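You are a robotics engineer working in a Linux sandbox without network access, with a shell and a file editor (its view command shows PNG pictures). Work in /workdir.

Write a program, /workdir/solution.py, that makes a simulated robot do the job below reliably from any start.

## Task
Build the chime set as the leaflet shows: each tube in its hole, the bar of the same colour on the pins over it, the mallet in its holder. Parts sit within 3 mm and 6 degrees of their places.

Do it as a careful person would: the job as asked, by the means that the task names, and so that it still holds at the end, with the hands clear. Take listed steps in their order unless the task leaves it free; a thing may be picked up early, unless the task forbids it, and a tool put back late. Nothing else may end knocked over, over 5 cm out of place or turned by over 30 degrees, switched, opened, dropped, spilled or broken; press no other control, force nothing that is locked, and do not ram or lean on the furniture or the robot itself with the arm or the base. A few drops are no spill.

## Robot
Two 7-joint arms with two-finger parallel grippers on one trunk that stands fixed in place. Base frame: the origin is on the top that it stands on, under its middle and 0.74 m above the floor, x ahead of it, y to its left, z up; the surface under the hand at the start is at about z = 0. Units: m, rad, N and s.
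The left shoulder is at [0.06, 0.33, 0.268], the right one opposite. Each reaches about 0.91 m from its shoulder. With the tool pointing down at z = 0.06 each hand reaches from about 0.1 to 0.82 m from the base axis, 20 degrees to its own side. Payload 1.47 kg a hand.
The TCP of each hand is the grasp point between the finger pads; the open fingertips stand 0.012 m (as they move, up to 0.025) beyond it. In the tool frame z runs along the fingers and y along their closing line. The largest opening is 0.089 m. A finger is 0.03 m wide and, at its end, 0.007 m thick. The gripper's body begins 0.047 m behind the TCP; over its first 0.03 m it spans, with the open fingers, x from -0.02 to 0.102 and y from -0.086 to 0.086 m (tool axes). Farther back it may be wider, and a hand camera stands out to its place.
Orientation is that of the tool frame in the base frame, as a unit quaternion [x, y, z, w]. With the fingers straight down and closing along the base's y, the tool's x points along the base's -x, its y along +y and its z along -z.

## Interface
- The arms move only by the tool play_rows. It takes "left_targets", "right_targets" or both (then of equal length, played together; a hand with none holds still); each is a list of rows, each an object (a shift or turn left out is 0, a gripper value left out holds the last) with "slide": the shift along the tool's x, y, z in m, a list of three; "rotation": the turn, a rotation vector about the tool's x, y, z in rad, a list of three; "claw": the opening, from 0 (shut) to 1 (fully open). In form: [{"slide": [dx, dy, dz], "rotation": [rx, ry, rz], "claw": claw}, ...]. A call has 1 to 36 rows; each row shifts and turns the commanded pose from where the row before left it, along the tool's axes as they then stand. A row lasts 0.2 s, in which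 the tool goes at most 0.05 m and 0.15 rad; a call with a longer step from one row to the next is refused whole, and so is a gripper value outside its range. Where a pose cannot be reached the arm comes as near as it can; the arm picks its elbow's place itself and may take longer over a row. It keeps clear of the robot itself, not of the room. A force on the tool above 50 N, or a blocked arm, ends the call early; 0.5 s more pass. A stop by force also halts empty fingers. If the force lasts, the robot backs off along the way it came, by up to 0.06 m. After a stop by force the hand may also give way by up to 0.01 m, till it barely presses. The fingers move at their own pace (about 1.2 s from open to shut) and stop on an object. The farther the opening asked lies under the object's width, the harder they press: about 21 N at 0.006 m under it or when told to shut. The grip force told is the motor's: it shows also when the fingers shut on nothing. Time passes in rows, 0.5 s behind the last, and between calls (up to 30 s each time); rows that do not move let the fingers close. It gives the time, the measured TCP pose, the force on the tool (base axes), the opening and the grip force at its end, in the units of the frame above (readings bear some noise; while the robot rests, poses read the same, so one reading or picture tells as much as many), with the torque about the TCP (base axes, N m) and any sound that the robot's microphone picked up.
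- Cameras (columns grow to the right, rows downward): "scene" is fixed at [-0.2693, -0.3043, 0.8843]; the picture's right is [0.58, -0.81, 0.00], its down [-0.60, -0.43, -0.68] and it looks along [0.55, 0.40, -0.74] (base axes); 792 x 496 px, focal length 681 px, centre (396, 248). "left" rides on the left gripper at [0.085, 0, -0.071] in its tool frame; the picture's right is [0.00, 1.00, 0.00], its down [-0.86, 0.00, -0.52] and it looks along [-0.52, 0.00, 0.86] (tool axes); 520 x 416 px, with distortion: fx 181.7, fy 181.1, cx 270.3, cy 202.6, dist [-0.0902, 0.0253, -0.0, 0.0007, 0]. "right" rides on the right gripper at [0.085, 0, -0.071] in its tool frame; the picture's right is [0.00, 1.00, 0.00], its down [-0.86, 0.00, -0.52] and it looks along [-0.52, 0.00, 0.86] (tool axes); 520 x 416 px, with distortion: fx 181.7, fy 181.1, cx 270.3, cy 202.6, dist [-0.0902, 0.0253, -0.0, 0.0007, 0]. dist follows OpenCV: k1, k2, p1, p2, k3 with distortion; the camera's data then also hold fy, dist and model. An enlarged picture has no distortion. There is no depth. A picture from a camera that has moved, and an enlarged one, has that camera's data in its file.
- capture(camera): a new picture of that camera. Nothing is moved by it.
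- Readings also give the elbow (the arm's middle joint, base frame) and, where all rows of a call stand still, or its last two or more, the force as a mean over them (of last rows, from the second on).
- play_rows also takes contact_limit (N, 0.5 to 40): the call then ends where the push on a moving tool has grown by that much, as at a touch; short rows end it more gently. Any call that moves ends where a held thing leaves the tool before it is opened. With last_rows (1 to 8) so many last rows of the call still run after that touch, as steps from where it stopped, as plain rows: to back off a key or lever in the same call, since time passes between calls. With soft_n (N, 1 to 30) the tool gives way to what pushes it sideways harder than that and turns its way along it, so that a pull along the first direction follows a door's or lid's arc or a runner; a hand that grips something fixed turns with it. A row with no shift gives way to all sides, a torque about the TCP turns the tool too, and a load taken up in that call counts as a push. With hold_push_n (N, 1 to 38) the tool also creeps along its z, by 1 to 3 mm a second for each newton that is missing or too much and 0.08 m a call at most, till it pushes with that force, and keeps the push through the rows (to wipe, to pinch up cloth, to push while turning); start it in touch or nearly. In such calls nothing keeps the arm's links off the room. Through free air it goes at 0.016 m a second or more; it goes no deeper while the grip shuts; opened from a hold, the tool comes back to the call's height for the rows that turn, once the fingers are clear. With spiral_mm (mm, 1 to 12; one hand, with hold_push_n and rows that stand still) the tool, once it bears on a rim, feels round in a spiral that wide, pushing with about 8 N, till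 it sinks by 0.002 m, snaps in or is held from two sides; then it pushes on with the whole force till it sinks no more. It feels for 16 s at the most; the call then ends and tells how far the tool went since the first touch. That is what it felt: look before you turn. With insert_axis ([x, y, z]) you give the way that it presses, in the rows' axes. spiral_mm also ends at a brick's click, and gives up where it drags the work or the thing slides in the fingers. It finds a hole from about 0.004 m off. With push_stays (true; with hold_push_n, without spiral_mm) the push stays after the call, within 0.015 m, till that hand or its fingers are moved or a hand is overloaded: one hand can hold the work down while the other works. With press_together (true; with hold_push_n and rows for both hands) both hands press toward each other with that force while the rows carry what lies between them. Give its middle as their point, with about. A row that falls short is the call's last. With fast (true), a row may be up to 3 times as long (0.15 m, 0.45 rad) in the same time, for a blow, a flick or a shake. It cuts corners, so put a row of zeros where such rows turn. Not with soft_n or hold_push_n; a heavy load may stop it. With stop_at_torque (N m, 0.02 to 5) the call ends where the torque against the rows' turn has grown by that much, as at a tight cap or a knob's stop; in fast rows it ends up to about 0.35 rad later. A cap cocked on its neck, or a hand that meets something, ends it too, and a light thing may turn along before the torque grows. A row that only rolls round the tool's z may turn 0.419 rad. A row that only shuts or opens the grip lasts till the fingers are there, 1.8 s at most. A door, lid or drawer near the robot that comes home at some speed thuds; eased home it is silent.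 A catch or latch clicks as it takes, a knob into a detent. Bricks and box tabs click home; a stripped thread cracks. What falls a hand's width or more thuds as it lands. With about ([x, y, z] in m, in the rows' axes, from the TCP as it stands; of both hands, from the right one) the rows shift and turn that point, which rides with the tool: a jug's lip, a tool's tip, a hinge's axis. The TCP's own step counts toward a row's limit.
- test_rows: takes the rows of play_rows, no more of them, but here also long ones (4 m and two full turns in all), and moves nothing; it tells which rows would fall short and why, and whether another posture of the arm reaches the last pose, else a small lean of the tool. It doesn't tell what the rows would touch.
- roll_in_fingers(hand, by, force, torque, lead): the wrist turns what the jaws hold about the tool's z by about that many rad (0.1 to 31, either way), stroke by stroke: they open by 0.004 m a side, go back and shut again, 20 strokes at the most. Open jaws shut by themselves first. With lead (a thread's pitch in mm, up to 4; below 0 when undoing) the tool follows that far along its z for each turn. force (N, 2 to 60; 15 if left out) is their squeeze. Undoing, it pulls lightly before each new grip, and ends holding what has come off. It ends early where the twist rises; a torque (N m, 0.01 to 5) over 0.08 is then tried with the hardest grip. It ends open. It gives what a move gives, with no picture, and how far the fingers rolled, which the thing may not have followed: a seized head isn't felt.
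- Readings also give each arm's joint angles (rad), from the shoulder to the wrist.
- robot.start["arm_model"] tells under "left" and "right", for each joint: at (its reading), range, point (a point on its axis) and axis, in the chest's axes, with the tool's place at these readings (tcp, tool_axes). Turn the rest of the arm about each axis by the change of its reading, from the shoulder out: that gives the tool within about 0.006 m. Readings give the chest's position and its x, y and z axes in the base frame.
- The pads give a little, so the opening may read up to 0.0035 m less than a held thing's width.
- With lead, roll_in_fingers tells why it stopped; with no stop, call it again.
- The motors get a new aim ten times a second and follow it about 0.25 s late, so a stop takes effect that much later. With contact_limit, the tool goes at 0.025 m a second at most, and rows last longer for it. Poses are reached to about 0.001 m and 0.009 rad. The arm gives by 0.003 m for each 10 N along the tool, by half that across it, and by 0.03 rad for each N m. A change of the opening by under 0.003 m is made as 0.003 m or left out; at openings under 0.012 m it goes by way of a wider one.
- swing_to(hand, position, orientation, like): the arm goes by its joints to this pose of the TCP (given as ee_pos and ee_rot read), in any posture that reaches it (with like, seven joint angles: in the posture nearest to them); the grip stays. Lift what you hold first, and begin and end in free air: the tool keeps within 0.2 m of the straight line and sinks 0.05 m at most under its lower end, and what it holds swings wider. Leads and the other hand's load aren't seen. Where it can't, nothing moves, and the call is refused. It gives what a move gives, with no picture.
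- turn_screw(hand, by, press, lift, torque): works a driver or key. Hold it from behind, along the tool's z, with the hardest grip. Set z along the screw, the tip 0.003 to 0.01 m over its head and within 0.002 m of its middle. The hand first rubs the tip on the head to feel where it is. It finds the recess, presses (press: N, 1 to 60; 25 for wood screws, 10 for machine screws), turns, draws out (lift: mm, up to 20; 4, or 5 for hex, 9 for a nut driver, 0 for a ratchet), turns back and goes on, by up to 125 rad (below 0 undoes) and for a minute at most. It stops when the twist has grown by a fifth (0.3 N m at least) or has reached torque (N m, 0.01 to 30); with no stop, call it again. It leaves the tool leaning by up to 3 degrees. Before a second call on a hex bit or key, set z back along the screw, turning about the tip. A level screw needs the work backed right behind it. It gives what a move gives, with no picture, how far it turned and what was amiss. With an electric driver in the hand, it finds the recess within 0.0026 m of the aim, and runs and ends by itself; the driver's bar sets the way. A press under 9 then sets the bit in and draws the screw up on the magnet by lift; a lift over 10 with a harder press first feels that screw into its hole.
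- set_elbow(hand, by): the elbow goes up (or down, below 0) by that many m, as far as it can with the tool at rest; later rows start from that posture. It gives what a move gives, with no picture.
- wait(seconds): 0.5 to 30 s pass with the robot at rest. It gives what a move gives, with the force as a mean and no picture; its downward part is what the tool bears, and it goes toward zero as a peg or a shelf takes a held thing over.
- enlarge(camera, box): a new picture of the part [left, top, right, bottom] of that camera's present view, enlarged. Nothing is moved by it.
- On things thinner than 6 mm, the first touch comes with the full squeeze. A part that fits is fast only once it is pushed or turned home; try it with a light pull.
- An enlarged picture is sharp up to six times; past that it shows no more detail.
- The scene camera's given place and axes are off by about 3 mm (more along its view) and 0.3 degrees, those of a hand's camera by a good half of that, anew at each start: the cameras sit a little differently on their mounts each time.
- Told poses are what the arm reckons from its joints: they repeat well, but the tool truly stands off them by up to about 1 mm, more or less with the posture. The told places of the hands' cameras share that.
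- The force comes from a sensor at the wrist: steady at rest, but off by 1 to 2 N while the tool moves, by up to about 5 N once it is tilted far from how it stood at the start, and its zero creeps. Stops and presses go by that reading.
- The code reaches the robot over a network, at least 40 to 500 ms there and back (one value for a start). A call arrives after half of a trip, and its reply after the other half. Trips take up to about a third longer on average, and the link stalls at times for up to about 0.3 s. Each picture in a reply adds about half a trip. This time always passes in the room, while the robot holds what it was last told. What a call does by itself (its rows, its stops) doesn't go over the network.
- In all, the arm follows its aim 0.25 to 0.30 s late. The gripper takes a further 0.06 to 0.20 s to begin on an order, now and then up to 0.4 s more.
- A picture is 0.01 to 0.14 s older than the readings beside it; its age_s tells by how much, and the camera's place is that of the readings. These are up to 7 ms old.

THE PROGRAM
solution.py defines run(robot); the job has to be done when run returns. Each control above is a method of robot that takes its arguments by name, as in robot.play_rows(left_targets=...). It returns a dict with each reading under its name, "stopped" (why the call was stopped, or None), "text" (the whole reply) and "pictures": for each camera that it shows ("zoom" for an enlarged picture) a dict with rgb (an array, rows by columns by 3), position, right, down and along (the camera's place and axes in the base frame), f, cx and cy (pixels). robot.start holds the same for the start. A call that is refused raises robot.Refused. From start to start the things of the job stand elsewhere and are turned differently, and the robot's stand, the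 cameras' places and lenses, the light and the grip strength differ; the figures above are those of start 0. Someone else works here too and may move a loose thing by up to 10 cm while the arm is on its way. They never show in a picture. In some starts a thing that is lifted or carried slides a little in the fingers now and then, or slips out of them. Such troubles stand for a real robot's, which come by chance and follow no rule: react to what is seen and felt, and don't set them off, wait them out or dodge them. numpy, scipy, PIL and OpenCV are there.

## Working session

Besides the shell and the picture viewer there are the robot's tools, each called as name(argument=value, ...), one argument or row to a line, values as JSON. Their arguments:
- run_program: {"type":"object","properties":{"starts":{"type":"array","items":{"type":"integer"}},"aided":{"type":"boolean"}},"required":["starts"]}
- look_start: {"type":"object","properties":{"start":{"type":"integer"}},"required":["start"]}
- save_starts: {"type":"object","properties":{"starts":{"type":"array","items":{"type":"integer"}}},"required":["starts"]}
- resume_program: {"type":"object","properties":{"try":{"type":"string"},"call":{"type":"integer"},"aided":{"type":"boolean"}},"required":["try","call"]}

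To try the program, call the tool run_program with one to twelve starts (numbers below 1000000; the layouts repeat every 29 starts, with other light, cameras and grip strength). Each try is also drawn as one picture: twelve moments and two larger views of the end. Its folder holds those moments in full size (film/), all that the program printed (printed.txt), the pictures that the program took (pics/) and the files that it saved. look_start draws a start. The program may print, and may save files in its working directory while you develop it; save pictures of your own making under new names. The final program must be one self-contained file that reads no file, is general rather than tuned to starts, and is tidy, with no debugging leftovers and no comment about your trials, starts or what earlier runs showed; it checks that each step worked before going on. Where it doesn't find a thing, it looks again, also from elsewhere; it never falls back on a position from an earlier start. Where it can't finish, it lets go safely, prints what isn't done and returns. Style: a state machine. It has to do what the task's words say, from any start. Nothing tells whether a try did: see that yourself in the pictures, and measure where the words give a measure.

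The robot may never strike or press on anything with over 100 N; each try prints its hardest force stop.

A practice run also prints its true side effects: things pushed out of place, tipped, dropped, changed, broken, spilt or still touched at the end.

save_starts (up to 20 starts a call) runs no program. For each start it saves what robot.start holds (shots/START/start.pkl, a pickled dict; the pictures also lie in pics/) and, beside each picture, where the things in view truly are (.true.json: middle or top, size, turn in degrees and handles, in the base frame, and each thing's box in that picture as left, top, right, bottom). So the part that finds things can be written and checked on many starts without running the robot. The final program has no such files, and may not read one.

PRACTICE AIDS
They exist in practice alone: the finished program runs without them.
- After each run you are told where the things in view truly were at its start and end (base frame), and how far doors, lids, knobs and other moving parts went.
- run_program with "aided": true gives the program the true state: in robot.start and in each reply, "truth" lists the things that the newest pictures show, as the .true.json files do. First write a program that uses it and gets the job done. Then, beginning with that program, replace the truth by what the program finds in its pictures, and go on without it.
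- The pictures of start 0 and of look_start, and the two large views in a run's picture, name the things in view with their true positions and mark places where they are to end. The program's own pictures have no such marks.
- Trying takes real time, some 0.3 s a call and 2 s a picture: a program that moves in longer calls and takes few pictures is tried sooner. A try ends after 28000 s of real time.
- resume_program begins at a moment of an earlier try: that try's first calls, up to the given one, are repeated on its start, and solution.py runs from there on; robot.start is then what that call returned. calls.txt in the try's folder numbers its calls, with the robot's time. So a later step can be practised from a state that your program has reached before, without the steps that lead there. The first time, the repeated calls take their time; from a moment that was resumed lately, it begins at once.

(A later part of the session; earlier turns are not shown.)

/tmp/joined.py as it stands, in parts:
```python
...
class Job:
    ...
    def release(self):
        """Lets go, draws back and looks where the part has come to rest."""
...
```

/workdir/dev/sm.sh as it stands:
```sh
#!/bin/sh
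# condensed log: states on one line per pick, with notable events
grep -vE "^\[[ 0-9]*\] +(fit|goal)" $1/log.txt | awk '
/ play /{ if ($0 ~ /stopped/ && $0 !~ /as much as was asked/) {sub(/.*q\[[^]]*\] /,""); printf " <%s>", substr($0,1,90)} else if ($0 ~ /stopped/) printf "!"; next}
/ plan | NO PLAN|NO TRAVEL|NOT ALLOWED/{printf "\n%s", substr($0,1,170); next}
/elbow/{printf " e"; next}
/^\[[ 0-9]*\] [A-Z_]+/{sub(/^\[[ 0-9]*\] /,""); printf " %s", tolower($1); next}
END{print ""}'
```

run_program(
  starts=[0,2,6,7,9,11,13,15],
)

```text
start 0: the program ran to its end; ended at 484 s after 318 calls; force stops 0; side effects: none; picture: runs/014_start0/film.png
truly, at the start (base frame, m): resonator tube middle [0.208, -0.071, 0.05], turned 141.0 degrees; chime bar middle [0.285, 0.457, 0.025], turned -90.0 degrees; resonator tube middle [0.352, -0.027, 0.045], turned -29.0 degrees; chime bar middle [0.285, 0.369, 0.025], turned -90.0 degrees; resonator tube middle [0.279, -0.126, 0.041], turned -46.0 degrees; chime bar middle [0.285, 0.545, 0.025], turned -90.0 degrees; resonator tube middle [0.168, -0.013, 0.024], turned -28.0 degrees; chime bar middle [0.285, 0.413, 0.025], turned -90.0 degrees; resonator tube middle [0.419, -0.12, 0.014], turned 78.0 degrees; chime bar middle [0.285, 0.501, 0.025], turned -90.0 degrees; chime mallet middle [0.34, -0.17, 0.101], turned -90.0 degrees; sliding door middle [0.54, 0.169, 0.301], slid to 0.97 (shut 0.0, open 0.97); chime set leaflet middle [0.456, 0.18, 0.149], turned -90.0 degrees; chime frame middle [0.285, 0.177, 0.064], turned -90.0 degrees; chime work board middle [0.285, 0.18, 0.026], turned -90.0 degrees
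truly, at the end (base frame, m): resonator tube middle [0.285, 0.279, 0.061], turned 120.0 degrees; chime bar middle [0.285, 0.278, 0.107], turned -90.0 degrees; resonator tube middle [0.285, 0.233, 0.065], turned -90.0 degrees; chime bar middle [0.284, 0.233, 0.107], turned -90.0 degrees; resonator tube middle [0.286, 0.187, 0.069], turned -56.0 degrees; chime bar middle [0.285, 0.188, 0.107], turned -90.0 degrees; resonator tube middle [0.284, 0.143, 0.074], turned -106.0 degrees; chime bar middle [0.285, 0.142, 0.107], turned -90.0 degrees; resonator tube middle [0.285, 0.098, 0.077], turned 168.0 degrees; chime bar middle [0.286, 0.098, 0.107], turned -90.0 degrees; chime mallet middle [0.335, 0.04, 0.146], turned -120.0 degrees; chime frame middle [0.285, 0.177, 0.064], turned -90.0 degrees; sliding door middle [0.54, 0.169, 0.301], slid to 0.97 (shut 0.0, open 0.97); chime set leaflet middle [0.456, 0.18, 0.149], turned -90.0 degrees; chime work board middle [0.285, 0.18, 0.026], turned -90.0 degrees
truly, parts that move: sliding door slides from 0 (shut) to 970 (open) mm: 970 at the start, 970 to 970 on the way, 970 at the end
The chime set is built.

start 2: the program ran to its end; ended at 769 s after 538 calls; force stops 0; side effects: none; picture: runs/014_start2/film.png
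truly, at the start (base frame, m): resonator tube middle [0.149, -0.1, 0.05], turned -90.0 degrees; chime bar middle [0.235, 0.407, 0.025], turned -90.0 degrees; resonator tube middle [0.285, -0.07, 0.045], turned -90.0 degrees; chime bar middle [0.235, 0.319, 0.025], turned -90.0 degrees; resonator tube middle [0.12, -0.23, 0.029], turned 123.0 degrees; chime bar middle [0.235, 0.495, 0.025], turned -90.0 degrees; resonator tube middle [0.238, -0.055, 0.036], turned -174.0 degrees; chime bar middle [0.235, 0.363, 0.025], turned -90.0 degrees; resonator tube middle [0.087, -0.03, 0.014], turned 83.0 degrees; chime bar middle [0.235, 0.451, 0.025], turned -90.0 degrees; chime mallet middle [0.29, -0.22, 0.101], turned -90.0 degrees; sliding door middle [0.49, 0.119, 0.301], slid to 0.97 (shut 0.0, open 0.97); chime set leaflet middle [0.406, 0.13, 0.149], turned -90.0 degrees; chime frame middle [0.235, 0.127, 0.064], turned -90.0 degrees; chime work board middle [0.235, 0.13, 0.026], turned -90.0 degrees
truly, at the end (base frame, m): resonator tube middle [0.234, 0.228, 0.061], turned -134.0 degrees; chime bar middle [0.235, 0.228, 0.107], turned -91.0 degrees; resonator tube middle [0.234, 0.183, 0.065], turned -146.0 degrees; chime bar middle [0.233, 0.182, 0.107], turned -90.0 degrees; resonator tube middle [0.235, 0.138, 0.069], turned 87.0 degrees; chime bar middle [0.234, 0.137, 0.107], turned -91.0 degrees; resonator tube middle [0.234, 0.093, 0.074], turned 171.0 degrees; chime bar middle [0.233, 0.093, 0.107], turned -90.0 degrees; resonator tube middle [0.233, 0.047, 0.077], turned -48.0 degrees; chime bar middle [0.233, 0.048, 0.107], turned -90.0 degrees; chime mallet middle [0.283, -0.012, 0.146], turned 46.0 degrees; sliding door middle [0.49, 0.119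, 0.301], slid to 0.97 (shut 0.0, open 0.97); chime set leaflet middle [0.406, 0.13, 0.149], turned -90.0 degrees; chime frame middle [0.234, 0.127, 0.064], turned -90.0 degrees
truly, parts that move: sliding door slides from 0 (shut) to 970 (open) mm: 970 at the start, 970 to 970 on the way, 970 at the end
Not in place: yellow tube.

start 6: the program ran to its end; ended at 607 s after 391 calls; force stops 0; side effects: none; picture: runs/014_start6/film.png
truly, at the start (base frame, m): resonator tube middle [0.235, -0.13, 0.05], turned -90.0 degrees; chime bar middle [0.285, 0.407, 0.025], turned -90.0 degrees; resonator tube middle [0.362, -0.071, 0.045], turned 73.0 degrees; chime bar middle [0.285, 0.319, 0.025], turned -90.0 degrees; resonator tube middle [0.219, -0.241, 0.041], turned -125.0 degrees; chime bar middle [0.285, 0.495, 0.025], turned -90.0 degrees; resonator tube middle [0.372, -0.125, 0.036], turned 174.0 degrees; chime bar middle [0.285, 0.363, 0.025], turned -90.0 degrees; resonator tube middle [0.421, -0.203, 0.014], turned 113.0 degrees; chime bar middle [0.285, 0.451, 0.025], turned -90.0 degrees; chime mallet middle [0.34, -0.22, 0.101], turned -90.0 degrees; sliding door middle [0.54, 0.119, 0.301], slid to 0.97 (shut 0.0, open 0.97); chime set leaflet middle [0.458, 0.137, 0.149], turned -90.0 degrees; chime frame middle [0.285, 0.127, 0.064], turned -90.0 degrees; chime work board middle [0.285, 0.13, 0.026], turned -90.0 degrees
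truly, at the end (base frame, m): resonator tube middle [0.286, 0.228, 0.061], turned -93.0 degrees; chime bar middle [0.285, 0.228, 0.107], turned -90.0 degrees; resonator tube middle [0.285, 0.184, 0.065], turned 11.0 degrees; chime bar middle [0.284, 0.183, 0.107], turned -90.0 degrees; resonator tube middle [0.285, 0.137, 0.069], turned -153.0 degrees; chime bar middle [0.286, 0.138, 0.107], turned -90.0 degrees; resonator tube middle [0.285, 0.094, 0.074], turned 158.0 degrees; chime bar middle [0.286, 0.093, 0.107], turned -90.0 degrees; resonator tube middle [0.286, 0.047, 0.077], turned -149.0 degrees; chime bar middle [0.286, 0.048, 0.107], turned -90.0 degrees; chime mallet middle [0.335, -0.012, 0.146], turned -105.0 degrees; chime frame middle [0.285, 0.127, 0.064], turned -90.0 degrees; chime set leaflet middle [0.458, 0.137, 0.149], turned -90.0 degrees; sliding door middle [0.54, 0.119, 0.301], slid to 0.97 (shut 0.0, open 0.97)
truly, parts that move: sliding door slides from 0 (shut) to 970 (open) mm: 970 at the start, 970 to 970 on the way, 970 at the end
The chime set is built.

start 7: the program ran to its end; ended at 511 s after 374 calls; force stops 0; side effects: none; picture: runs/014_start7/film.png
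truly, at the start (base frame, m): resonator tube middle [0.154, -0.117, 0.038], turned -14.0 degrees; chime bar middle [0.285, 0.407, 0.025], turned -90.0 degrees; resonator tube middle [0.357, -0.056, 0.045], turned 175.0 degrees; chime bar middle [0.285, 0.319, 0.025], turned -90.0 degrees; resonator tube middle [0.2, -0.244, 0.041], turned -16.0 degrees; chime bar middle [0.285, 0.495, 0.025], turned -90.0 degrees; resonator tube middle [0.148, 0.063, 0.014], turned -90.0 degrees; chime bar middle [0.285, 0.363, 0.025], turned -90.0 degrees; resonator tube middle [0.148, 0.106, 0.014], turned 92.0 degrees; chime bar middle [0.285, 0.451, 0.025], turned -90.0 degrees; chime mallet middle [0.34, -0.22, 0.101], turned -90.0 degrees; sliding door middle [0.54, 0.119, 0.301], slid to 0.97 (shut 0.0, open 0.97); chime set leaflet middle [0.456, 0.13, 0.149], turned -90.0 degrees; chime frame middle [0.285, 0.127, 0.064], turned -90.0 degrees; chime work board middle [0.285, 0.13, 0.026], turned -90.0 degrees
truly, at the end (base frame, m): resonator tube middle [0.285, 0.228, 0.061], turned -56.0 degrees; chime bar middle [0.285, 0.228, 0.107], turned -90.0 degrees; resonator tube middle [0.285, 0.182, 0.065], turned 103.0 degrees; chime bar middle [0.286, 0.182, 0.107], turned -90.0 degrees; resonator tube middle [0.285, 0.139, 0.069], turned -78.0 degrees; chime bar middle [0.285, 0.138, 0.107], turned -90.0 degrees; resonator tube middle [0.284, 0.093, 0.074], turned -146.0 degrees; chime bar middle [0.286, 0.093, 0.107], turned -90.0 degrees; resonator tube middle [0.285, 0.048, 0.077], turned -116.0 degrees; chime bar middle [0.285, 0.049, 0.107], turned -90.0 degrees; chime mallet middle [0.335, -0.011, 0.146], turned -105.0 degrees; chime frame middle [0.285, 0.127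, 0.064], turned -90.0 degrees; sliding door middle [0.54, 0.119, 0.301], slid to 0.97 (shut 0.0, open 0.97); chime set leaflet middle [0.456, 0.13, 0.149], turned -90.0 degrees
truly, parts that move: sliding door slides from 0 (shut) to 970 (open) mm: 970 at the start, 970 to 970 on the way, 970 at the end
The chime set is built.

start 9: the program ran to its end; ended at 708 s after 476 calls; force stops 0; side effects: none; picture: runs/014_start9/film.png
truly, at the start (base frame, m): resonator tube middle [0.201, -0.105, 0.05], turned 57.0 degrees; chime bar middle [0.285, 0.407, 0.025], turned -90.0 degrees; resonator tube middle [0.305, -0.057, 0.045], turned 18.0 degrees; chime bar middle [0.285, 0.319, 0.025], turned -90.0 degrees; resonator tube middle [0.261, -0.285, 0.029], turned 135.0 degrees; chime bar middle [0.285, 0.495, 0.025], turned -90.0 degrees; resonator tube middle [0.139, 0.163, 0.014], turned 67.0 degrees; chime bar middle [0.285, 0.363, 0.025], turned -90.0 degrees; resonator tube middle [0.271, -0.114, 0.033], turned 28.0 degrees; chime bar middle [0.285, 0.451, 0.025], turned -90.0 degrees; chime mallet middle [0.34, -0.22, 0.101], turned -90.0 degrees; sliding door middle [0.54, 0.119, 0.301], slid to 0.97 (shut 0.0, open 0.97); chime set leaflet middle [0.456, 0.13, 0.149], turned -90.0 degrees; chime frame middle [0.285, 0.127, 0.064], turned -90.0 degrees; chime work board middle [0.285, 0.13, 0.026], turned -90.0 degrees
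truly, at the end (base frame, m): resonator tube middle [0.285, 0.228, 0.061], turned 13.0 degrees; chime bar middle [0.285, 0.228, 0.107], turned -90.0 degrees; resonator tube middle [0.285, 0.183, 0.065], turned -27.0 degrees; chime bar middle [0.284, 0.183, 0.107], turned -90.0 degrees; resonator tube middle [0.285, 0.138, 0.069], turned 106.0 degrees; chime bar middle [0.285, 0.138, 0.107], turned -90.0 degrees; resonator tube middle [0.285, 0.094, 0.074], turned 153.0 degrees; chime bar middle [0.286, 0.093, 0.107], turned -90.0 degrees; resonator tube middle [0.285, 0.048, 0.077], turned -17.0 degrees; chime bar middle [0.285, 0.048, 0.107], turned -90.0 degrees; chime mallet middle [0.336, -0.012, 0.146], turned -105.0 degrees; chime frame middle [0.285, 0.127, 0.064], turned -90.0 degrees; sliding door middle [0.54, 0.119, 0.301], slid to 0.97 (shut 0.0, open 0.97); chime set leaflet middle [0.456, 0.13, 0.149], turned -90.0 degrees
truly, parts that move: sliding door slides from 0 (shut) to 970 (open) mm: 970 at the start, 970 to 970 on the way, 970 at the end
Not in place: green tube.

start 11: the program ran to its end; ended at 735 s after 455 calls; force stops 0; side effects: none; picture: runs/014_start11/film.png
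truly, at the start (base frame, m): resonator tube middle [0.186, -0.212, 0.05], turned 110.0 degrees; chime bar middle [0.285, 0.307, 0.025], turned -90.0 degrees; resonator tube middle [0.335, -0.17, 0.045], turned -90.0 degrees; chime bar middle [0.285, 0.219, 0.025], turned -90.0 degrees; resonator tube middle [0.167, -0.289, 0.029], turned 40.0 degrees; chime bar middle [0.285, 0.395, 0.025], turned -90.0 degrees; resonator tube middle [0.438, -0.332, 0.014], turned 68.0 degrees; chime bar middle [0.285, 0.263, 0.025], turned -90.0 degrees; resonator tube middle [0.302, -0.219, 0.033], turned -95.0 degrees; chime bar middle [0.285, 0.351, 0.025], turned -90.0 degrees; chime mallet middle [0.34, -0.32, 0.101], turned -90.0 degrees; sliding door middle [0.54, 0.019, 0.301], slid to 0.97 (shut 0.0, open 0.97); chime set leaflet middle [0.456, 0.03, 0.149], turned -90.0 degrees; chime frame middle [0.285, 0.027, 0.064], turned -90.0 degrees; chime work board middle [0.285, 0.03, 0.026], turned -90.0 degrees
truly, at the end (base frame, m): resonator tube middle [0.285, 0.128, 0.061], turned 91.0 degrees; chime bar middle [0.285, 0.128, 0.107], turned -90.0 degrees; resonator tube middle [0.286, 0.084, 0.065], turned -136.0 degrees; chime bar middle [0.284, 0.082, 0.107], turned -90.0 degrees; resonator tube middle [0.286, 0.037, 0.069], turned 13.0 degrees; chime bar middle [0.285, 0.037, 0.107], turned -90.0 degrees; resonator tube middle [0.285, -0.007, 0.074], turned 122.0 degrees; chime bar middle [0.285, -0.008, 0.107], turned -90.0 degrees; resonator tube middle [0.285, -0.052, 0.077], turned -124.0 degrees; chime bar middle [0.285, -0.052, 0.107], turned -90.0 degrees; chime mallet middle [0.334, -0.112, 0.146], turned 121.0 degrees; cd case middle [0.332, 0.724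, 0.513], turned -90.0 degrees; cd case middle [0.327, 0.736, 0.513], turned -90.0 degrees; iron heat dial middle [0.38, 0.825, 0.159], turned to 0.0 degrees (shut 0.0, open 270.0); iron middle [0.38, 0.84, 0.156], turned -90.0 degrees
truly, parts that move: sliding door slides from 0 (shut) to 970 (open) mm: 970 at the start, 970 to 970 on the way, 970 at the end; iron heat dial turns from 0 (shut) to 270 (open) degrees: 0 at the start, 0 to 0 on the way, 0 at the end
Not in place: yellow tube.

start 13: the program ran to its end; ended at 476 s after 376 calls; force stops 0; side effects: none; picture: runs/014_start13/film.png
truly, at the start (base frame, m): resonator tube middle [0.146, -0.149, 0.014], turned 94.0 degrees; chime bar middle [0.285, 0.407, 0.025], turned -90.0 degrees; resonator tube middle [0.309, -0.09, 0.045], turned -155.0 degrees; chime bar middle [0.285, 0.319, 0.025], turned -90.0 degrees; resonator tube middle [0.281, -0.205, 0.041], turned -156.0 degrees; chime bar middle [0.285, 0.495, 0.025], turned -90.0 degrees; resonator tube middle [0.25, -0.065, 0.036], turned -90.0 degrees; chime bar middle [0.285, 0.363, 0.025], turned -90.0 degrees; resonator tube middle [0.168, -0.017, 0.021], turned -159.0 degrees; chime bar middle [0.285, 0.451, 0.025], turned -90.0 degrees; chime mallet middle [0.34, -0.22, 0.101], turned -90.0 degrees; sliding door middle [0.54, 0.119, 0.301], slid to 0.97 (shut 0.0, open 0.97); chime set leaflet middle [0.456, 0.13, 0.149], turned -90.0 degrees; chime frame middle [0.285, 0.127, 0.064], turned -90.0 degrees; chime work board middle [0.285, 0.13, 0.026], turned -90.0 degrees
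truly, at the end (base frame, m): resonator tube middle [0.286, 0.228, 0.061], turned -146.0 degrees; chime bar middle [0.285, 0.228, 0.107], turned -90.0 degrees; resonator tube middle [0.285, 0.182, 0.065], turned 162.0 degrees; chime bar middle [0.284, 0.182, 0.107], turned -90.0 degrees; resonator tube middle [0.285, 0.138, 0.069], turned -96.0 degrees; chime bar middle [0.285, 0.138, 0.107], turned -90.0 degrees; resonator tube middle [0.285, 0.093, 0.074], turned -143.0 degrees; chime bar middle [0.285, 0.093, 0.107], turned -90.0 degrees; resonator tube middle [0.285, 0.047, 0.077], turned 124.0 degrees; chime bar middle [0.285, 0.047, 0.107], turned -90.0 degrees; chime mallet middle [0.334, -0.012, 0.146], turned -180.0 degrees; chime frame middle [0.285, 0.127, 0.064], turned -90.0 degrees; sliding door middle [0.54, 0.119, 0.301], slid to 0.97 (shut 0.0, open 0.97); chime set leaflet middle [0.456, 0.13, 0.149], turned -90.0 degrees
truly, parts that move: sliding door slides from 0 (shut) to 970 (open) mm: 970 at the start, 970 to 970 on the way, 970 at the end
The chime set is built.

start 15: the program ran to its end; ended at 391 s after 257 calls; force stops 0; side effects: none; picture: runs/014_start15/film.png
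truly, at the start (base frame, m): resonator tube middle [0.169, -0.108, 0.038], turned 57.0 degrees; chime bar middle [0.285, 0.407, 0.025], turned -90.0 degrees; resonator tube middle [0.338, -0.058, 0.045], turned -23.0 degrees; chime bar middle [0.285, 0.319, 0.025], turned -90.0 degrees; resonator tube middle [0.262, -0.279, 0.029], turned -34.0 degrees; chime bar middle [0.285, 0.495, 0.025], turned -90.0 degrees; resonator tube middle [0.144, -0.043, 0.014], turned -86.0 degrees; chime bar middle [0.285, 0.363, 0.025], turned -90.0 degrees; resonator tube middle [0.317, -0.171, 0.033], turned -175.0 degrees; chime bar middle [0.285, 0.451, 0.025], turned -90.0 degrees; chime mallet middle [0.34, -0.22, 0.101], turned -90.0 degrees; sliding door middle [0.54, 0.119, 0.301], slid to 0.97 (shut 0.0, open 0.97); chime set leaflet middle [0.456, 0.13, 0.149], turned -90.0 degrees; chime frame middle [0.285, 0.127, 0.064], turned -90.0 degrees; chime work board middle [0.285, 0.13, 0.026], turned -90.0 degrees
truly, at the end (base frame, m): resonator tube middle [0.285, 0.228, 0.061], turned 17.0 degrees; chime bar middle [0.285, 0.407, 0.025], turned -90.0 degrees; resonator tube middle [0.286, 0.183, 0.065], turned -101.0 degrees; chime bar middle [0.285, 0.319, 0.025], turned -90.0 degrees; resonator tube middle [0.286, 0.138, 0.069], turned -48.0 degrees; chime bar middle [0.285, 0.495, 0.025], turned -90.0 degrees; resonator tube middle [0.286, 0.092, 0.074], turned -131.0 degrees; chime bar middle [0.285, 0.363, 0.025], turned -90.0 degrees; resonator tube middle [0.286, 0.049, 0.077], turned 125.0 degrees; chime bar middle [0.285, 0.451, 0.025], turned -90.0 degrees; chime mallet middle [0.336, -0.012, 0.146], turned -105.0 degrees; chime frame middle [0.285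, 0.127, 0.064], turned -90.0 degrees; sliding door middle [0.54, 0.119, 0.301], slid to 0.97 (shut 0.0, open 0.97); chime set leaflet middle [0.456, 0.13, 0.149], turned -90.0 degrees
truly, parts that move: sliding door slides from 0 (shut) to 970 (open) mm: 970 at the start, 970 to 970 on the way, 970 at the end
Not in place: red bar, orange bar, yellow bar, green bar, blue bar.
```

```bash
cd /workdir; for r in runs/014*; do echo $r; cat $r/printed.txt; tail -1 $r/log.txt | cut -c1-14; done
```

```text
runs/014_start0
The chime set is built.
[ 655  484] bi
runs/014_start11
Not in place: yellow tube.
[1139  735] bi
runs/014_start13
The chime set is built.
[ 694  476] bi
runs/014_start15
Not in place: red bar, orange bar, yellow bar, green bar, blue bar.
[ 603  391] bi
runs/014_start2
Not in place: yellow tube.
[1162  769] bi
runs/014_start6
The chime set is built.
[ 825  607] bi
runs/014_start7
The chime set is built.
[ 749  511] bi
runs/014_start9
Not in place: green tube.
[1062  708] bi
```

```bash
cd /workdir; sed -i 's/substr($0,1,170)/substr($0,1,125)/; s/| NO PLAN|NO TRAVEL|NOT ALLOWED\/{/| NO PLAN|NO TRAVEL\/{/; s/^\/elbow/\/NOT ALLOWED\/{printf "x"; next}\n\/elbow/' dev/sm.sh; cat > dev/sq.sh <<'EOF'
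#!/bin/sh
# like sm.sh but without uneventful picks
/workdir/dev/sm.sh $1 | sed -E 's/approach grasp carry align lower!? release( e)? choose/OK/; s/ [0-9.]+s / /' | grep -vE "seat at.* OKx*$" | grep -v "NO PLAN orange bar"
EOF
chmod +x dev/sq.sh; for k in 15 2 9 11; do echo $k; dev/sq.sh runs/014_start$k | cut -c1-260; done
```

```text
15
 find_frame survey choose
[ 268  174]   plan green tube right lay down at[124.3 -48.4  32.6] [-165    3    0] w30/42 c0.1 OK
[ 303  206]   plan green tube right stand up at[ 189.9 -128.2   44.4] [  0 -26   0] w30/42 c0.9 approach grasp carry align carry align carry align lower release e choose
[ 401  274]   NO TRAVEL right [287.4  93.2 172.1] [-46   0  -2] [ 3.1 -0.3 -1.9  2.  -0.4  1.1 -1. ] -> [ 280. -478.  340.] [
[ 401  274]   NO TRAVEL right [287.4  93.2 172.1] [-46   0  -2] [ 3.1 -0.3 -1.9  2.  -0.4  1.1 -1. ] -> [ 280. -478.  340.] [
[ 401  274]   NO TRAVEL right [287.4  93.2 172.1] [-46   0  -2] [ 3.1 -0.3 -1.9  2.  -0.4  1.1 -1. ] -> [ 280. -478.  340.] [
[ 402  274]   NO TRAVEL right [287.4  93.2 172.1] [-46   0  -2] [ 3.1 -0.3 -1.9  2.  -0.4  1.1 -1. ] -> [ 280. -478.  340.] [
[ 403  274]   NO PLAN green bar [284.7 362.8  27. ] z[-0.1 -0.  57.3] yaw0.0 2.1s
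[ 403  274]   NO TRAVEL right [287.4  93.2 172.1] [-46   0  -2] [ 3.1 -0.3 -1.9  2.  -0.4  1.1 -1. ] -> [ 280. -478.  340.] [
[ 403  274]   NO TRAVEL right [287.4  93.2 172.1] [-46   0  -2] [ 3.1 -0.3 -1.9  2.  -0.4  1.1 -1. ] -> [ 280. -478.  340.] [
[ 404  274]   NO TRAVEL right [287.4  93.2 172.1] [-46   0  -2] [ 3.1 -0.3 -1.9  2.  -0.4  1.1 -1. ] -> [ 280. -478.  340.] [
[ 404  274]   NO TRAVEL right [287.4  93.2 172.1] [-46   0  -2] [ 3.1 -0.3 -1.9  2.  -0.4  1.1 -1. ] -> [ 280. -478.  340.] [
[ 406  274]   NO PLAN red bar [284.6 406.8  27. ] z[-0.2 -0.  57.3] yaw0.0 3.4s
[ 407  274]   NO TRAVEL right [287.4  93.2 172.1] [-46   0  -2] [ 3.1 -0.3 -1.9  2.  -0.4  1.1 -1. ] -> [ 280. -478.  340.] [
[ 407  274]   NO TRAVEL right [287.4  93.2 172.1] [-46   0  -2] [ 3.1 -0.3 -1.9  2.  -0.4  1.1 -1. ] -> [ 280. -478.  340.] [
[ 407  274]   NO TRAVEL right [287.4  93.2 172.1] [-46   0  -2] [ 3.1 -0.3 -1.9  2.  -0.4  1.1 -1. ] -> [ 280. -478.  340.] [
[ 407  274]   NO TRAVEL right [287.4  93.2 172.1] [-46   0  -2] [ 3.1 -0.3 -1.9  2.  -0.4  1.1 -1. ] -> [ 280. -478.  340.] [
[ 410  274]   NO PLAN blue bar [284.5 450.8  27. ] z[-0.1 -0.1 57.3] yaw0.0 3.8s
[ 410  274]   NO TRAVEL right [287.4  93.2 172.1] [-46   0  -2] [ 3.1 -0.3 -1.9  2.  -0.4  1.1 -1. ] -> [ 280. -478.  340.] [
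[ 410  274]   NO TRAVEL right [287.4  93.2 172.1] [-46   0  -2] [ 3.1 -0.3 -1.9  2.  -0.4  1.1 -1. ] -> [ 280. -478.  340.] [
[ 411  274]   NO TRAVEL right [287.4  93.2 172.1] [-46   0  -2] [ 3.1 -0.3 -1.9  2.  -0.4  1.1 -1. ] -> [ 280. -478.  340.] [
[ 411  274]   NO TRAVEL right [287.4  93.2 172.1] [-46   0  -2] [ 3.1 -0.3 -1.9  2.  -0.4  1.1 -1. ] -> [ 280. -478.  340.] [
[ 411  274]   NO TRAVEL right [287.4  93.2 172.1] [-46   0  -2] [ 3.1 -0.3 -1.9  2.  -0.4  1.1 -1. ] -> [ 280. -478.  340.] [
[ 412  274]   NO TRAVEL right [287.4  93.2 172.1] [-46   0  -2] [ 3.1 -0.3 -1.9  2.  -0.4  1.1 -1. ] -> [ 280. -478.  340.] [
[ 412  274]   NO TRAVEL right [287.4  93.2 172.1] [-46   0  -2] [ 3.1 -0.3 -1.9  2.  -0.4  1.1 -1. ] -> [ 280. -478.  340.] [
[ 413  274]   NO TRAVEL right [287.4  93.2 172.1] [-46   0  -2] [ 3.1 -0.3 -1.9  2.  -0.4  1.1 -1. ] -> [ 280. -478.  340.] [
[ 415  274]   NO PLAN yellow bar [284.4 494.9  27. ] z[-0.1 -0.  57.3] yaw-0.0 4.4s
[ 415  274]   NO TRAVEL right [287.4  93.2 172.1] [-46   0  -2] [ 3.1 -0.3 -1.9  2.  -0.4  1.1 -1. ] -> [ 280. -478.  340.] [ choose
[ 441  292]   NO TRAVEL right [287.4  93.2 172.1] [-46   0  -2] [ 3.1 -0.3 -1.9  2.  -0.4  1.1 -1. ] -> [ 280. -478.  340.] [
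[ 441  292]   NO TRAVEL right [287.4  93.2 172.1] [-46   0  -2] [ 3.1 -0.3 -1.9  2.  -0.4  1.1 -1. ] -> [ 280. -478.  340.] [
[ 441  292]   NO TRAVEL right [287.4  93.2 172.1] [-46   0  -2] [ 3.1 -0.3 -1.9  2.  -0.4  1.1 -1. ] -> [ 280. -478.  340.] [
[ 442  292]   NO TRAVEL right [287.4  93.2 172.1] [-46   0  -2] [ 3.1 -0.3 -1.9  2.  -0.4  1.1 -1. ] -> [ 280. -478.  340.] [
[ 443  292]   NO PLAN green bar [284.6 363.2  27. ] z[-0.1 -0.  57.3] yaw0.0 2.0s
[ 443  292]   NO TRAVEL right [287.4  93.2 172.1] [-46   0  -2] [ 3.1 -0.3 -1.9  2.  -0.4  1.1 -1. ] -> [ 280. -478.  340.] [
[ 443  292]   NO TRAVEL right [287.4  93.2 172.1] [-46   0  -2] [ 3.1 -0.3 -1.9  2.  -0.4  1.1 -1. ] -> [ 280. -478.  340.] [
[ 443  292]   NO TRAVEL right [287.4  93.2 172.1] [-46   0  -2] [ 3.1 -0.3 -1.9  2.  -0.4  1.1 -1. ] -> [ 280. -478.  340.] [
[ 443  292]   NO TRAVEL right [287.4  93.2 172.1] [-46   0  -2] [ 3.1 -0.3 -1.9  2.  -0.4  1.1 -1. ] -> [ 280. -478.  340.] [
[ 444  292]   NO TRAVEL right [287.4  93.2 172.1] [-46   0  -2] [ 3.1 -0.3 -1.9  2.  -0.4  1.1 -1. ] -> [ 280. -478.  340.] [
[ 444  292]   NO TRAVEL right [287.4  93.2 172.1] [-46   0  -2] [ 3.1 -0.3 -1.9  2.  -0.4  1.1 -1. ] -> [ 280. -478.  340.] [
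[ 445  292]   NO PLAN red bar [284.5 407.1  27. ] z[-0.1 -0.  57.3] yaw0.0 2.5s
[ 445  292]   NO TRAVEL right [287.4  93.2 172.1] [-46   0  -2] [ 3.1 -0.3 -1.9  2.  -0.4  1.1 -1. ] -> [ 280. -478.  340.] [
[ 446  292]   NO TRAVEL right [287.4  93.2 172.1] [-46   0  -2] [ 3.1 -0.3 -1.9  2.  -0.4  1.1 -1. ] -> [ 280. -478.  340.] [
[ 446  292]   NO TRAVEL right [287.4  93.2 172.1] [-46   0  -2] [ 3.1 -0.3 -1.9  2.  -0.4  1.1 -1. ] -> [ 280. -478.  340.] [
[ 446  292]   NO TRAVEL right [287.4  93.2 172.1] [-46   0  -2] [ 3.1 -0.3 -1.9  2.  -0.4  1.1 -1. ] -> [ 280. -478.  340.] [
[ 448  292]   NO PLAN blue bar [284.4 451.2  27. ] z[-0.1 -0.1 57.3] yaw0.0 2.9s
[ 448  292]   NO TRAVEL right [287.4  93.2 172.1] [-46   0  -2] [ 3.1 -0.3 -1.9  2.  -0.4  1.1 -1. ] -> [ 280. -478.  340.] [
[ 448  292]   NO TRAVEL right [287.4  93.2 172.1] [-46   0  -2] [ 3.1 -0.3 -1.9  2.  -0.4  1.1 -1. ] -> [ 280. -478.  340.] [
[ 449  292]   NO TRAVEL right [287.4  93.2 172.1] [-46   0  -2] [ 3.1 -0.3 -1.9  2.  -0.4  1.1 -1. ] -> [ 280. -478.  340.] [
[ 449  292]   NO TRAVEL right [287.4  93.2 172.1] [-46   0  -2] [ 3.1 -0.3 -1.9  2.  -0.4  1.1 -1. ] -> [ 280. -478.  340.] [
[ 449  292]   NO TRAVEL right [287.4  93.2 172.1] [-46   0  -2] [ 3.1 -0.3 -1.9  2.  -0.4  1.1 -1. ] -> [ 280. -478.  340.] [
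[ 449  292]   NO TRAVEL right [287.4  93.2 172.1] [-46   0  -2] [ 3.1 -0.3 -1.9  2.  -0.4  1.1 -1. ] -> [ 280. -478.  340.] [
[ 450  292]   NO TRAVEL right [287.4  93.2 172.1] [-46   0  -2] [ 3.1 -0.3 -1.9  2.  -0.4  1.1 -1. ] -> [ 280. -478.  340.] [
[ 450  292]   NO TRAVEL right [287.4  93.2 172.1] [-46   0  -2] [ 3.1 -0.3 -1.9  2.  -0.4  1.1 -1. ] -> [ 280. -478.  340.] [
[ 451  292]   NO PLAN yellow bar [284.3 495.2  27. ] z[-0.1 -0.  57.3] yaw0.0 2.8s
[ 451  292]   NO TRAVEL right [287.4  93.2 172.1] [-46   0  -2] [ 3.1 -0.3 -1.9  2.  -0.4  1.1 -1. ] -> [ 280. -478.  340.] [ choose
[ 472  292]   NO TRAVEL right [287.4  93.2 172.1] [-46   0  -2] [ 3.1 -0.3 -1.9  2.  -0.4  1.1 -1. ] -> [ 280. -478.  340.] [
[ 473  292]   NO TRAVEL right [287.4  93.2 172.1] [-46   0  -2] [ 3.1 -0.3 -1.9  2.  -0.4  1.1 -1. ] -> [ 280. -478.  340.] [
[ 473  292]   NO TRAVEL right [287.4  93.2 172.1] [-46   0  -2] [ 3.1 -0.3 -1.9  2.  -0.4  1.1 -1. ] -> [ 280. -478.  340.] [
[ 473  292]   NO TRAVEL right [287.4  93.2 172.1] [-46   0  -2] [ 3.1 -0.3 -1.9  2.  -0.4  1.1 -1. ] -> [ 280. -478.  340.] [
[ 474  292]   NO PLAN green bar [284.6 363.2  27. ] z[-0.1 -0.  57.3] yaw0.0 1.8s
[ 474  292]   NO TRAVEL right [287.4  93.2 172.1] [-46   0  -2] [ 3.1 -0.3 -1.9  2.  -0.4  1.1 -1. ] -> [ 280. -478.  340.] [
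[ 474  292]   NO TRAVEL right [287.4  93.2 172.1] [-46   0  -2] [ 3.1 -0.3 -1.9  2.  -0.4  1.1 -1. ] -> [ 280. -478.  340.] [
[ 474  292]   NO TRAVEL right [287.4  93.2 172.1] [-46   0  -2] [ 3.1 -0.3 -1.9  2.  -0.4  1.1 -1. ] -> [ 280. -478.  340.] [
[ 475  292]   NO TRAVEL right [287.4  93.2 172.1] [-46   0  -2] [ 3.1 -0.3 -1.9  2.  -0.4  1.1 -1. ] -> [ 280. -478.  340.] [
[ 475  292]   NO TRAVEL right [287.4  93.2 172.1] [-46   0  -2] [ 3.1 -0.3 -1.9  2.  -0.4  1.1 -1. ] -> [ 280. -478.  340.] [
[ 475  292]   NO TRAVEL right [287.4  93.2 172.1] [-46   0  -2] [ 3.1 -0.3 -1.9  2.  -0.4  1.1 -1. ] -> [ 280. -478.  340.] [
[ 476  292]   NO PLAN red bar [284.5 407.1  27. ] z[-0.1 -0.  57.3] yaw0.0 2.3s
[ 477  292]   NO TRAVEL right [287.4  93.2 172.1] [-46   0  -2] [ 3.1 -0.3 -1.9  2.  -0.4  1.1 -1. ] -> [ 280. -478.  340.] [
[ 477  292]   NO TRAVEL right [287.4  93.2 172.1] [-46   0  -2] [ 3.1 -0.3 -1.9  2.  -0.4  1.1 -1. ] -> [ 280. -478.  340.] [
[ 477  292]   NO TRAVEL right [287.4  93.2 172.1] [-46   0  -2] [ 3.1 -0.3 -1.9  2.  -0.4  1.1 -1. ] -> [ 280. -478.  340.] [
[ 477  292]   NO TRAVEL right [287.4  93.2 172.1] [-46   0  -2] [ 3.1 -0.3 -1.9  2.  -0.4  1.1 -1. ] -> [ 280. -478.  340.] [
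[ 480  292]   NO PLAN blue bar [284.4 451.2  27. ] z[-0.1 -0.1 57.3] yaw0.1 3.5s
[ 480  292]   NO TRAVEL right [287.4  93.2 172.1] [-46   0  -2] [ 3.1 -0.3 -1.9  2.  -0.4  1.1 -1. ] -> [ 280. -478.  340.] [
[ 480  292]   NO TRAVEL right [287.4  93.2 172.1] [-46   0  -2] [ 3.1 -0.3 -1.9  2.  -0.4  1.1 -1. ] -> [ 280. -478.  340.] [
[ 480  292]   NO TRAVEL right [287.4  93.2 172.1] [-46   0  -2] [ 3.1 -0.3 -1.9  2.  -0.4  1.1 -1. ] -> [ 280. -478.  340.] [
[ 481  292]   NO TRAVEL right [287.4  93.2 172.1] [-46   0  -2] [ 3.1 -0.3 -1.9  2.  -0.4  1.1 -1. ] -> [ 280. -478.  340.] [
[ 481  292]   NO TRAVEL right [287.4  93.2 172.1] [-46   0  -2] [ 3.1 -0.3 -1.9  2.  -0.4  1.1 -1. ] -> [ 280. -478.  340.] [
[ 481  292]   NO TRAVEL right [287.4  93.2 172.1] [-46   0  -2] [ 3.1 -0.3 -1.9  2.  -0.4  1.1 -1. ] -> [ 280. -478.  340.] [
[ 482  292]   NO TRAVEL right [287.4  93.2 172.1] [-46   0  -2] [ 3.1 -0.3 -1.9  2.  -0.4  1.1 -1. ] -> [ 280. -478.  340.] [
[ 482  292]   NO TRAVEL right [287.4  93.2 172.1] [-46   0  -2] [ 3.1 -0.3 -1.9  2.  -0.4  1.1 -1. ] -> [ 280. -478.  340.] [
[ 484  292]   NO PLAN yellow bar [284.3 495.2  27. ] z[-0.1 -0.  57.3] yaw0.0 4.1s
[ 484  292]   NO TRAVEL right [287.4  93.2 172.1] [-46   0  -2] [ 3.1 -0.3 -1.9  2.  -0.4  1.1 -1. ] -> [ 280. -478.  340.] [ choose
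[ 509  292]   NO TRAVEL right [287.4  93.2 172.1] [-46   0  -2] [ 3.1 -0.3 -1.9  2.  -0.4  1.1 -1. ] -> [ 280. -478.  340.] [
[ 510  292]   NO TRAVEL right [287.4  93.2 172.1] [-46   0  -2] [ 3.1 -0.3 -1.9  2.  -0.4  1.1 -1. ] -> [ 280. -478.  340.] [
[ 510  292]   NO TRAVEL right [287.4  93.2 172.1] [-46   0  -2] [ 3.1 -0.3 -1.9  2.  -0.4  1.1 -1. ] -> [ 280. -478.  340.] [
[ 510  292]   NO TRAVEL right [287.4  93.2 172.1] [-46   0  -2] [ 3.1 -0.3 -1.9  2.  -0.4  1.1 -1. ] -> [ 280. -478.  340.] [
[ 512  292]   NO PLAN green bar [284.6 363.1  27. ] z[-0.  -0.  57.3] yaw0.0 2.3s
[ 512  292]   NO TRAVEL right [287.4  93.2 172.1] [-46   0  -2] [ 3.1 -0.3 -1.9  2.  -0.4  1.1 -1. ] -> [ 280. -478.  340.] [
[ 512  292]   NO TRAVEL right [287.4  93.2 172.1] [-46   0  -2] [ 3.1 -0.3 -1.9  2.  -0.4  1.1 -1. ] -> [ 280. -478.  340.] [
[ 512  292]   NO TRAVEL right [287.4  93.2 172.1] [-46   0  -2] [ 3.1 -0.3 -1.9  2.  -0.4  1.1 -1. ] -> [ 280. -478.  340.] [
[ 512  292]   NO TRAVEL right [287.4  93.2 172.1] [-46   0  -2] [ 3.1 -0.3 -1.9  2.  -0.4  1.1 -1. ] -> [ 280. -478.  340.] [
[ 513  292]   NO TRAVEL right [287.4  93.2 172.1] [-46   0  -2] [ 3.1 -0.3 -1.9  2.  -0.4  1.1 -1. ] -> [ 280. -478.  340.] [
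[ 513  292]   NO TRAVEL right [287.4  93.2 172.1] [-46   0  -2] [ 3.1 -0.3 -1.9  2.  -0.4  1.1 -1. ] -> [ 280. -478.  340.] [
[ 514  292]   NO PLAN red bar [284.4 407.1  27. ] z[-0.1 -0.  57.3] yaw0.1 2.9s
[ 515  292]   NO TRAVEL right [287.4  93.2 172.1] [-46   0  -2] [ 3.1 -0.3 -1.9  2.  -0.4  1.1 -1. ] -> [ 280. -478.  340.] [
[ 515  292]   NO TRAVEL right [287.4  93.2 172.1] [-46   0  -2] [ 3.1 -0.3 -1.9  2.  -0.4  1.1 -1. ] -> [ 280. -478.  340.] [
[ 515  292]   NO TRAVEL right [287.4  93.2 172.1] [-46   0  -2] [ 3.1 -0.3 -1.9  2.  -0.4  1.1 -1. ] -> [ 280. -478.  340.] [
[ 515  292]   NO TRAVEL right [287.4  93.2 172.1] [-46   0  -2] [ 3.1 -0.3 -1.9  2.  -0.4  1.1 -1. ] -> [ 280. -478.  340.] [
[ 519  292]   NO PLAN blue bar [284.4 451.2  27. ] z[-0.1 -0.1 57.3] yaw0.0 4.2s
[ 519  292]   NO TRAVEL right [287.4  93.2 172.1] [-46   0  -2] [ 3.1 -0.3 -1.9  2.  -0.4  1.1 -1. ] -> [ 280. -478.  340.] [
[ 519  292]   NO TRAVEL right [287.4  93.2 172.1] [-46   0  -2] [ 3.1 -0.3 -1.9  2.  -0.4  1.1 -1. ] -> [ 280. -478.  340.] [
[ 519  292]   NO TRAVEL right [287.4  93.2 172.1] [-46   0  -2] [ 3.1 -0.3 -1.9  2.  -0.4  1.1 -1. ] -> [ 280. -478.  340.] [
[ 519  292]   NO TRAVEL right [287.4  93.2 172.1] [-46   0  -2] [ 3.1 -0.3 -1.9  2.  -0.4  1.1 -1. ] -> [ 280. -478.  340.] [
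[ 520  292]   NO TRAVEL right [287.4  93.2 172.1] [-46   0  -2] [ 3.1 -0.3 -1.9  2.  -0.4  1.1 -1. ] -> [ 280. -478.  340.] [
[ 520  292]   NO TRAVEL right [287.4  93.2 172.1] [-46   0  -2] [ 3.1 -0.3 -1.9  2.  -0.4  1.1 -1. ] -> [ 280. -478.  340.] [
[ 520  292]   NO TRAVEL right [287.4  93.2 172.1] [-46   0  -2] [ 3.1 -0.3 -1.9  2.  -0.4  1.1 -1. ] -> [ 280. -478.  340.] [
[ 520  292]   NO TRAVEL right [287.4  93.2 172.1] [-46   0  -2] [ 3.1 -0.3 -1.9  2.  -0.4  1.1 -1. ] -> [ 280. -478.  340.] [
[ 522  292]   NO PLAN yellow bar [284.3 495.2  27. ] z[-0.1 -0.  57.3] yaw0.0 3.5s
[ 522  292]   NO TRAVEL right [287.4  93.2 172.1] [-46   0  -2] [ 3.1 -0.3 -1.9  2.  -0.4  1.1 -1. ] -> [ 280. -478.  340.] [ choose
[ 553  352]   plan mallet right seat at[ 337.9 -221.3  186.2] [-165    0    0] w24/36 c0.0 OK check finish
2
 find_frame survey choose
[ 262  176]   plan blue tube left lay down at[ 88.5 -33.7  31.2] [ 93 -23   5] w42/54 c2.3 OK
[ 305  205]   plan blue tube left stand up at[ 161.1 -145.2   44.5] [ 90 -25   0] w30/42 c0.9 OK
[ 752  515]   NO PLAN yellow tube [234.5 138.4  99. ] z[-0.2 -0.  57.3] yaw-45.1 choose choose choose check finish
9
 find_frame survey choose
[ 355  208]   plan green tube left lay down at[121.3 171.   32.5] [-23  12   0] w30/42 c0.4 OK
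[ 403  243]   plan green tube left stand up at[ 193.6 -125.6   44.4] [  0 -26   0] w30/42 c0.9 OK
[ 544  346]   NO PLAN green tube [284.2  96.3  98.7] z[-0.1 -0.1 57.3] yaw90.3 choose choose choose
[ 980  658]   plan mallet right seat at[ 339.5 -217.3  186.2] [-165    0    0] w24/36 c0.0 approach grasp carry align lower! align lower release e choose check finish
11
 find_frame survey choose
[ 170  118]   plan red tube right seat at[ 180.7 -214.8   86. ] [180 -14   0] w30/42 c0.5 approach choose
[ 247  160]   NO PLAN blue tube [283.3 -52.2  97. ] z[ 0.5  0.  57.3] yaw-29.8 36.1s
[ 331  200]   plan green tube right lay down at[ 435.8 -336.2   30.4] [-107   23    4] w48/60 c2.1 approach grasp carry align carry align lower release e choose
[ 388  253]   plan green tube right stand up at[ 195.5 -218.3   44.4] [-44 -26   0] w30/42 c0.9 approach grasp carryxx put_aside! recover choosex
[ 436  284]   plan green tube right stand up at[ 197.8 -213.6   44.2] [-44 -33   0] w30/42 c1.2 OK
[ 600  390]   NO PLAN yellow tube [285.7  36.1  98.3] z[-0.3  0.1 57.3] yaw-29.8 choosexx
[ 639  410]   NO PLAN yellow tube [286.   35.3  98.5] z[-0.1  0.  57.3] yaw0.1 choosexx
[ 674  410]   NO PLAN yellow tube [286.   35.3  98.5] z[-0.1  0.  57.3] yaw0.1 choose
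[ 997  643]   plan mallet left seat at[ 336.2 -109.8  231. ] [105   1   0] w24/36 c0.0 approach grasp carry align lower! align lower! align lower release choose
[1075  694]   plan mallet left seat at[ 328.8 -113.3  231.1] [120   0   0] w24/36 c0.0 OK check finish
```

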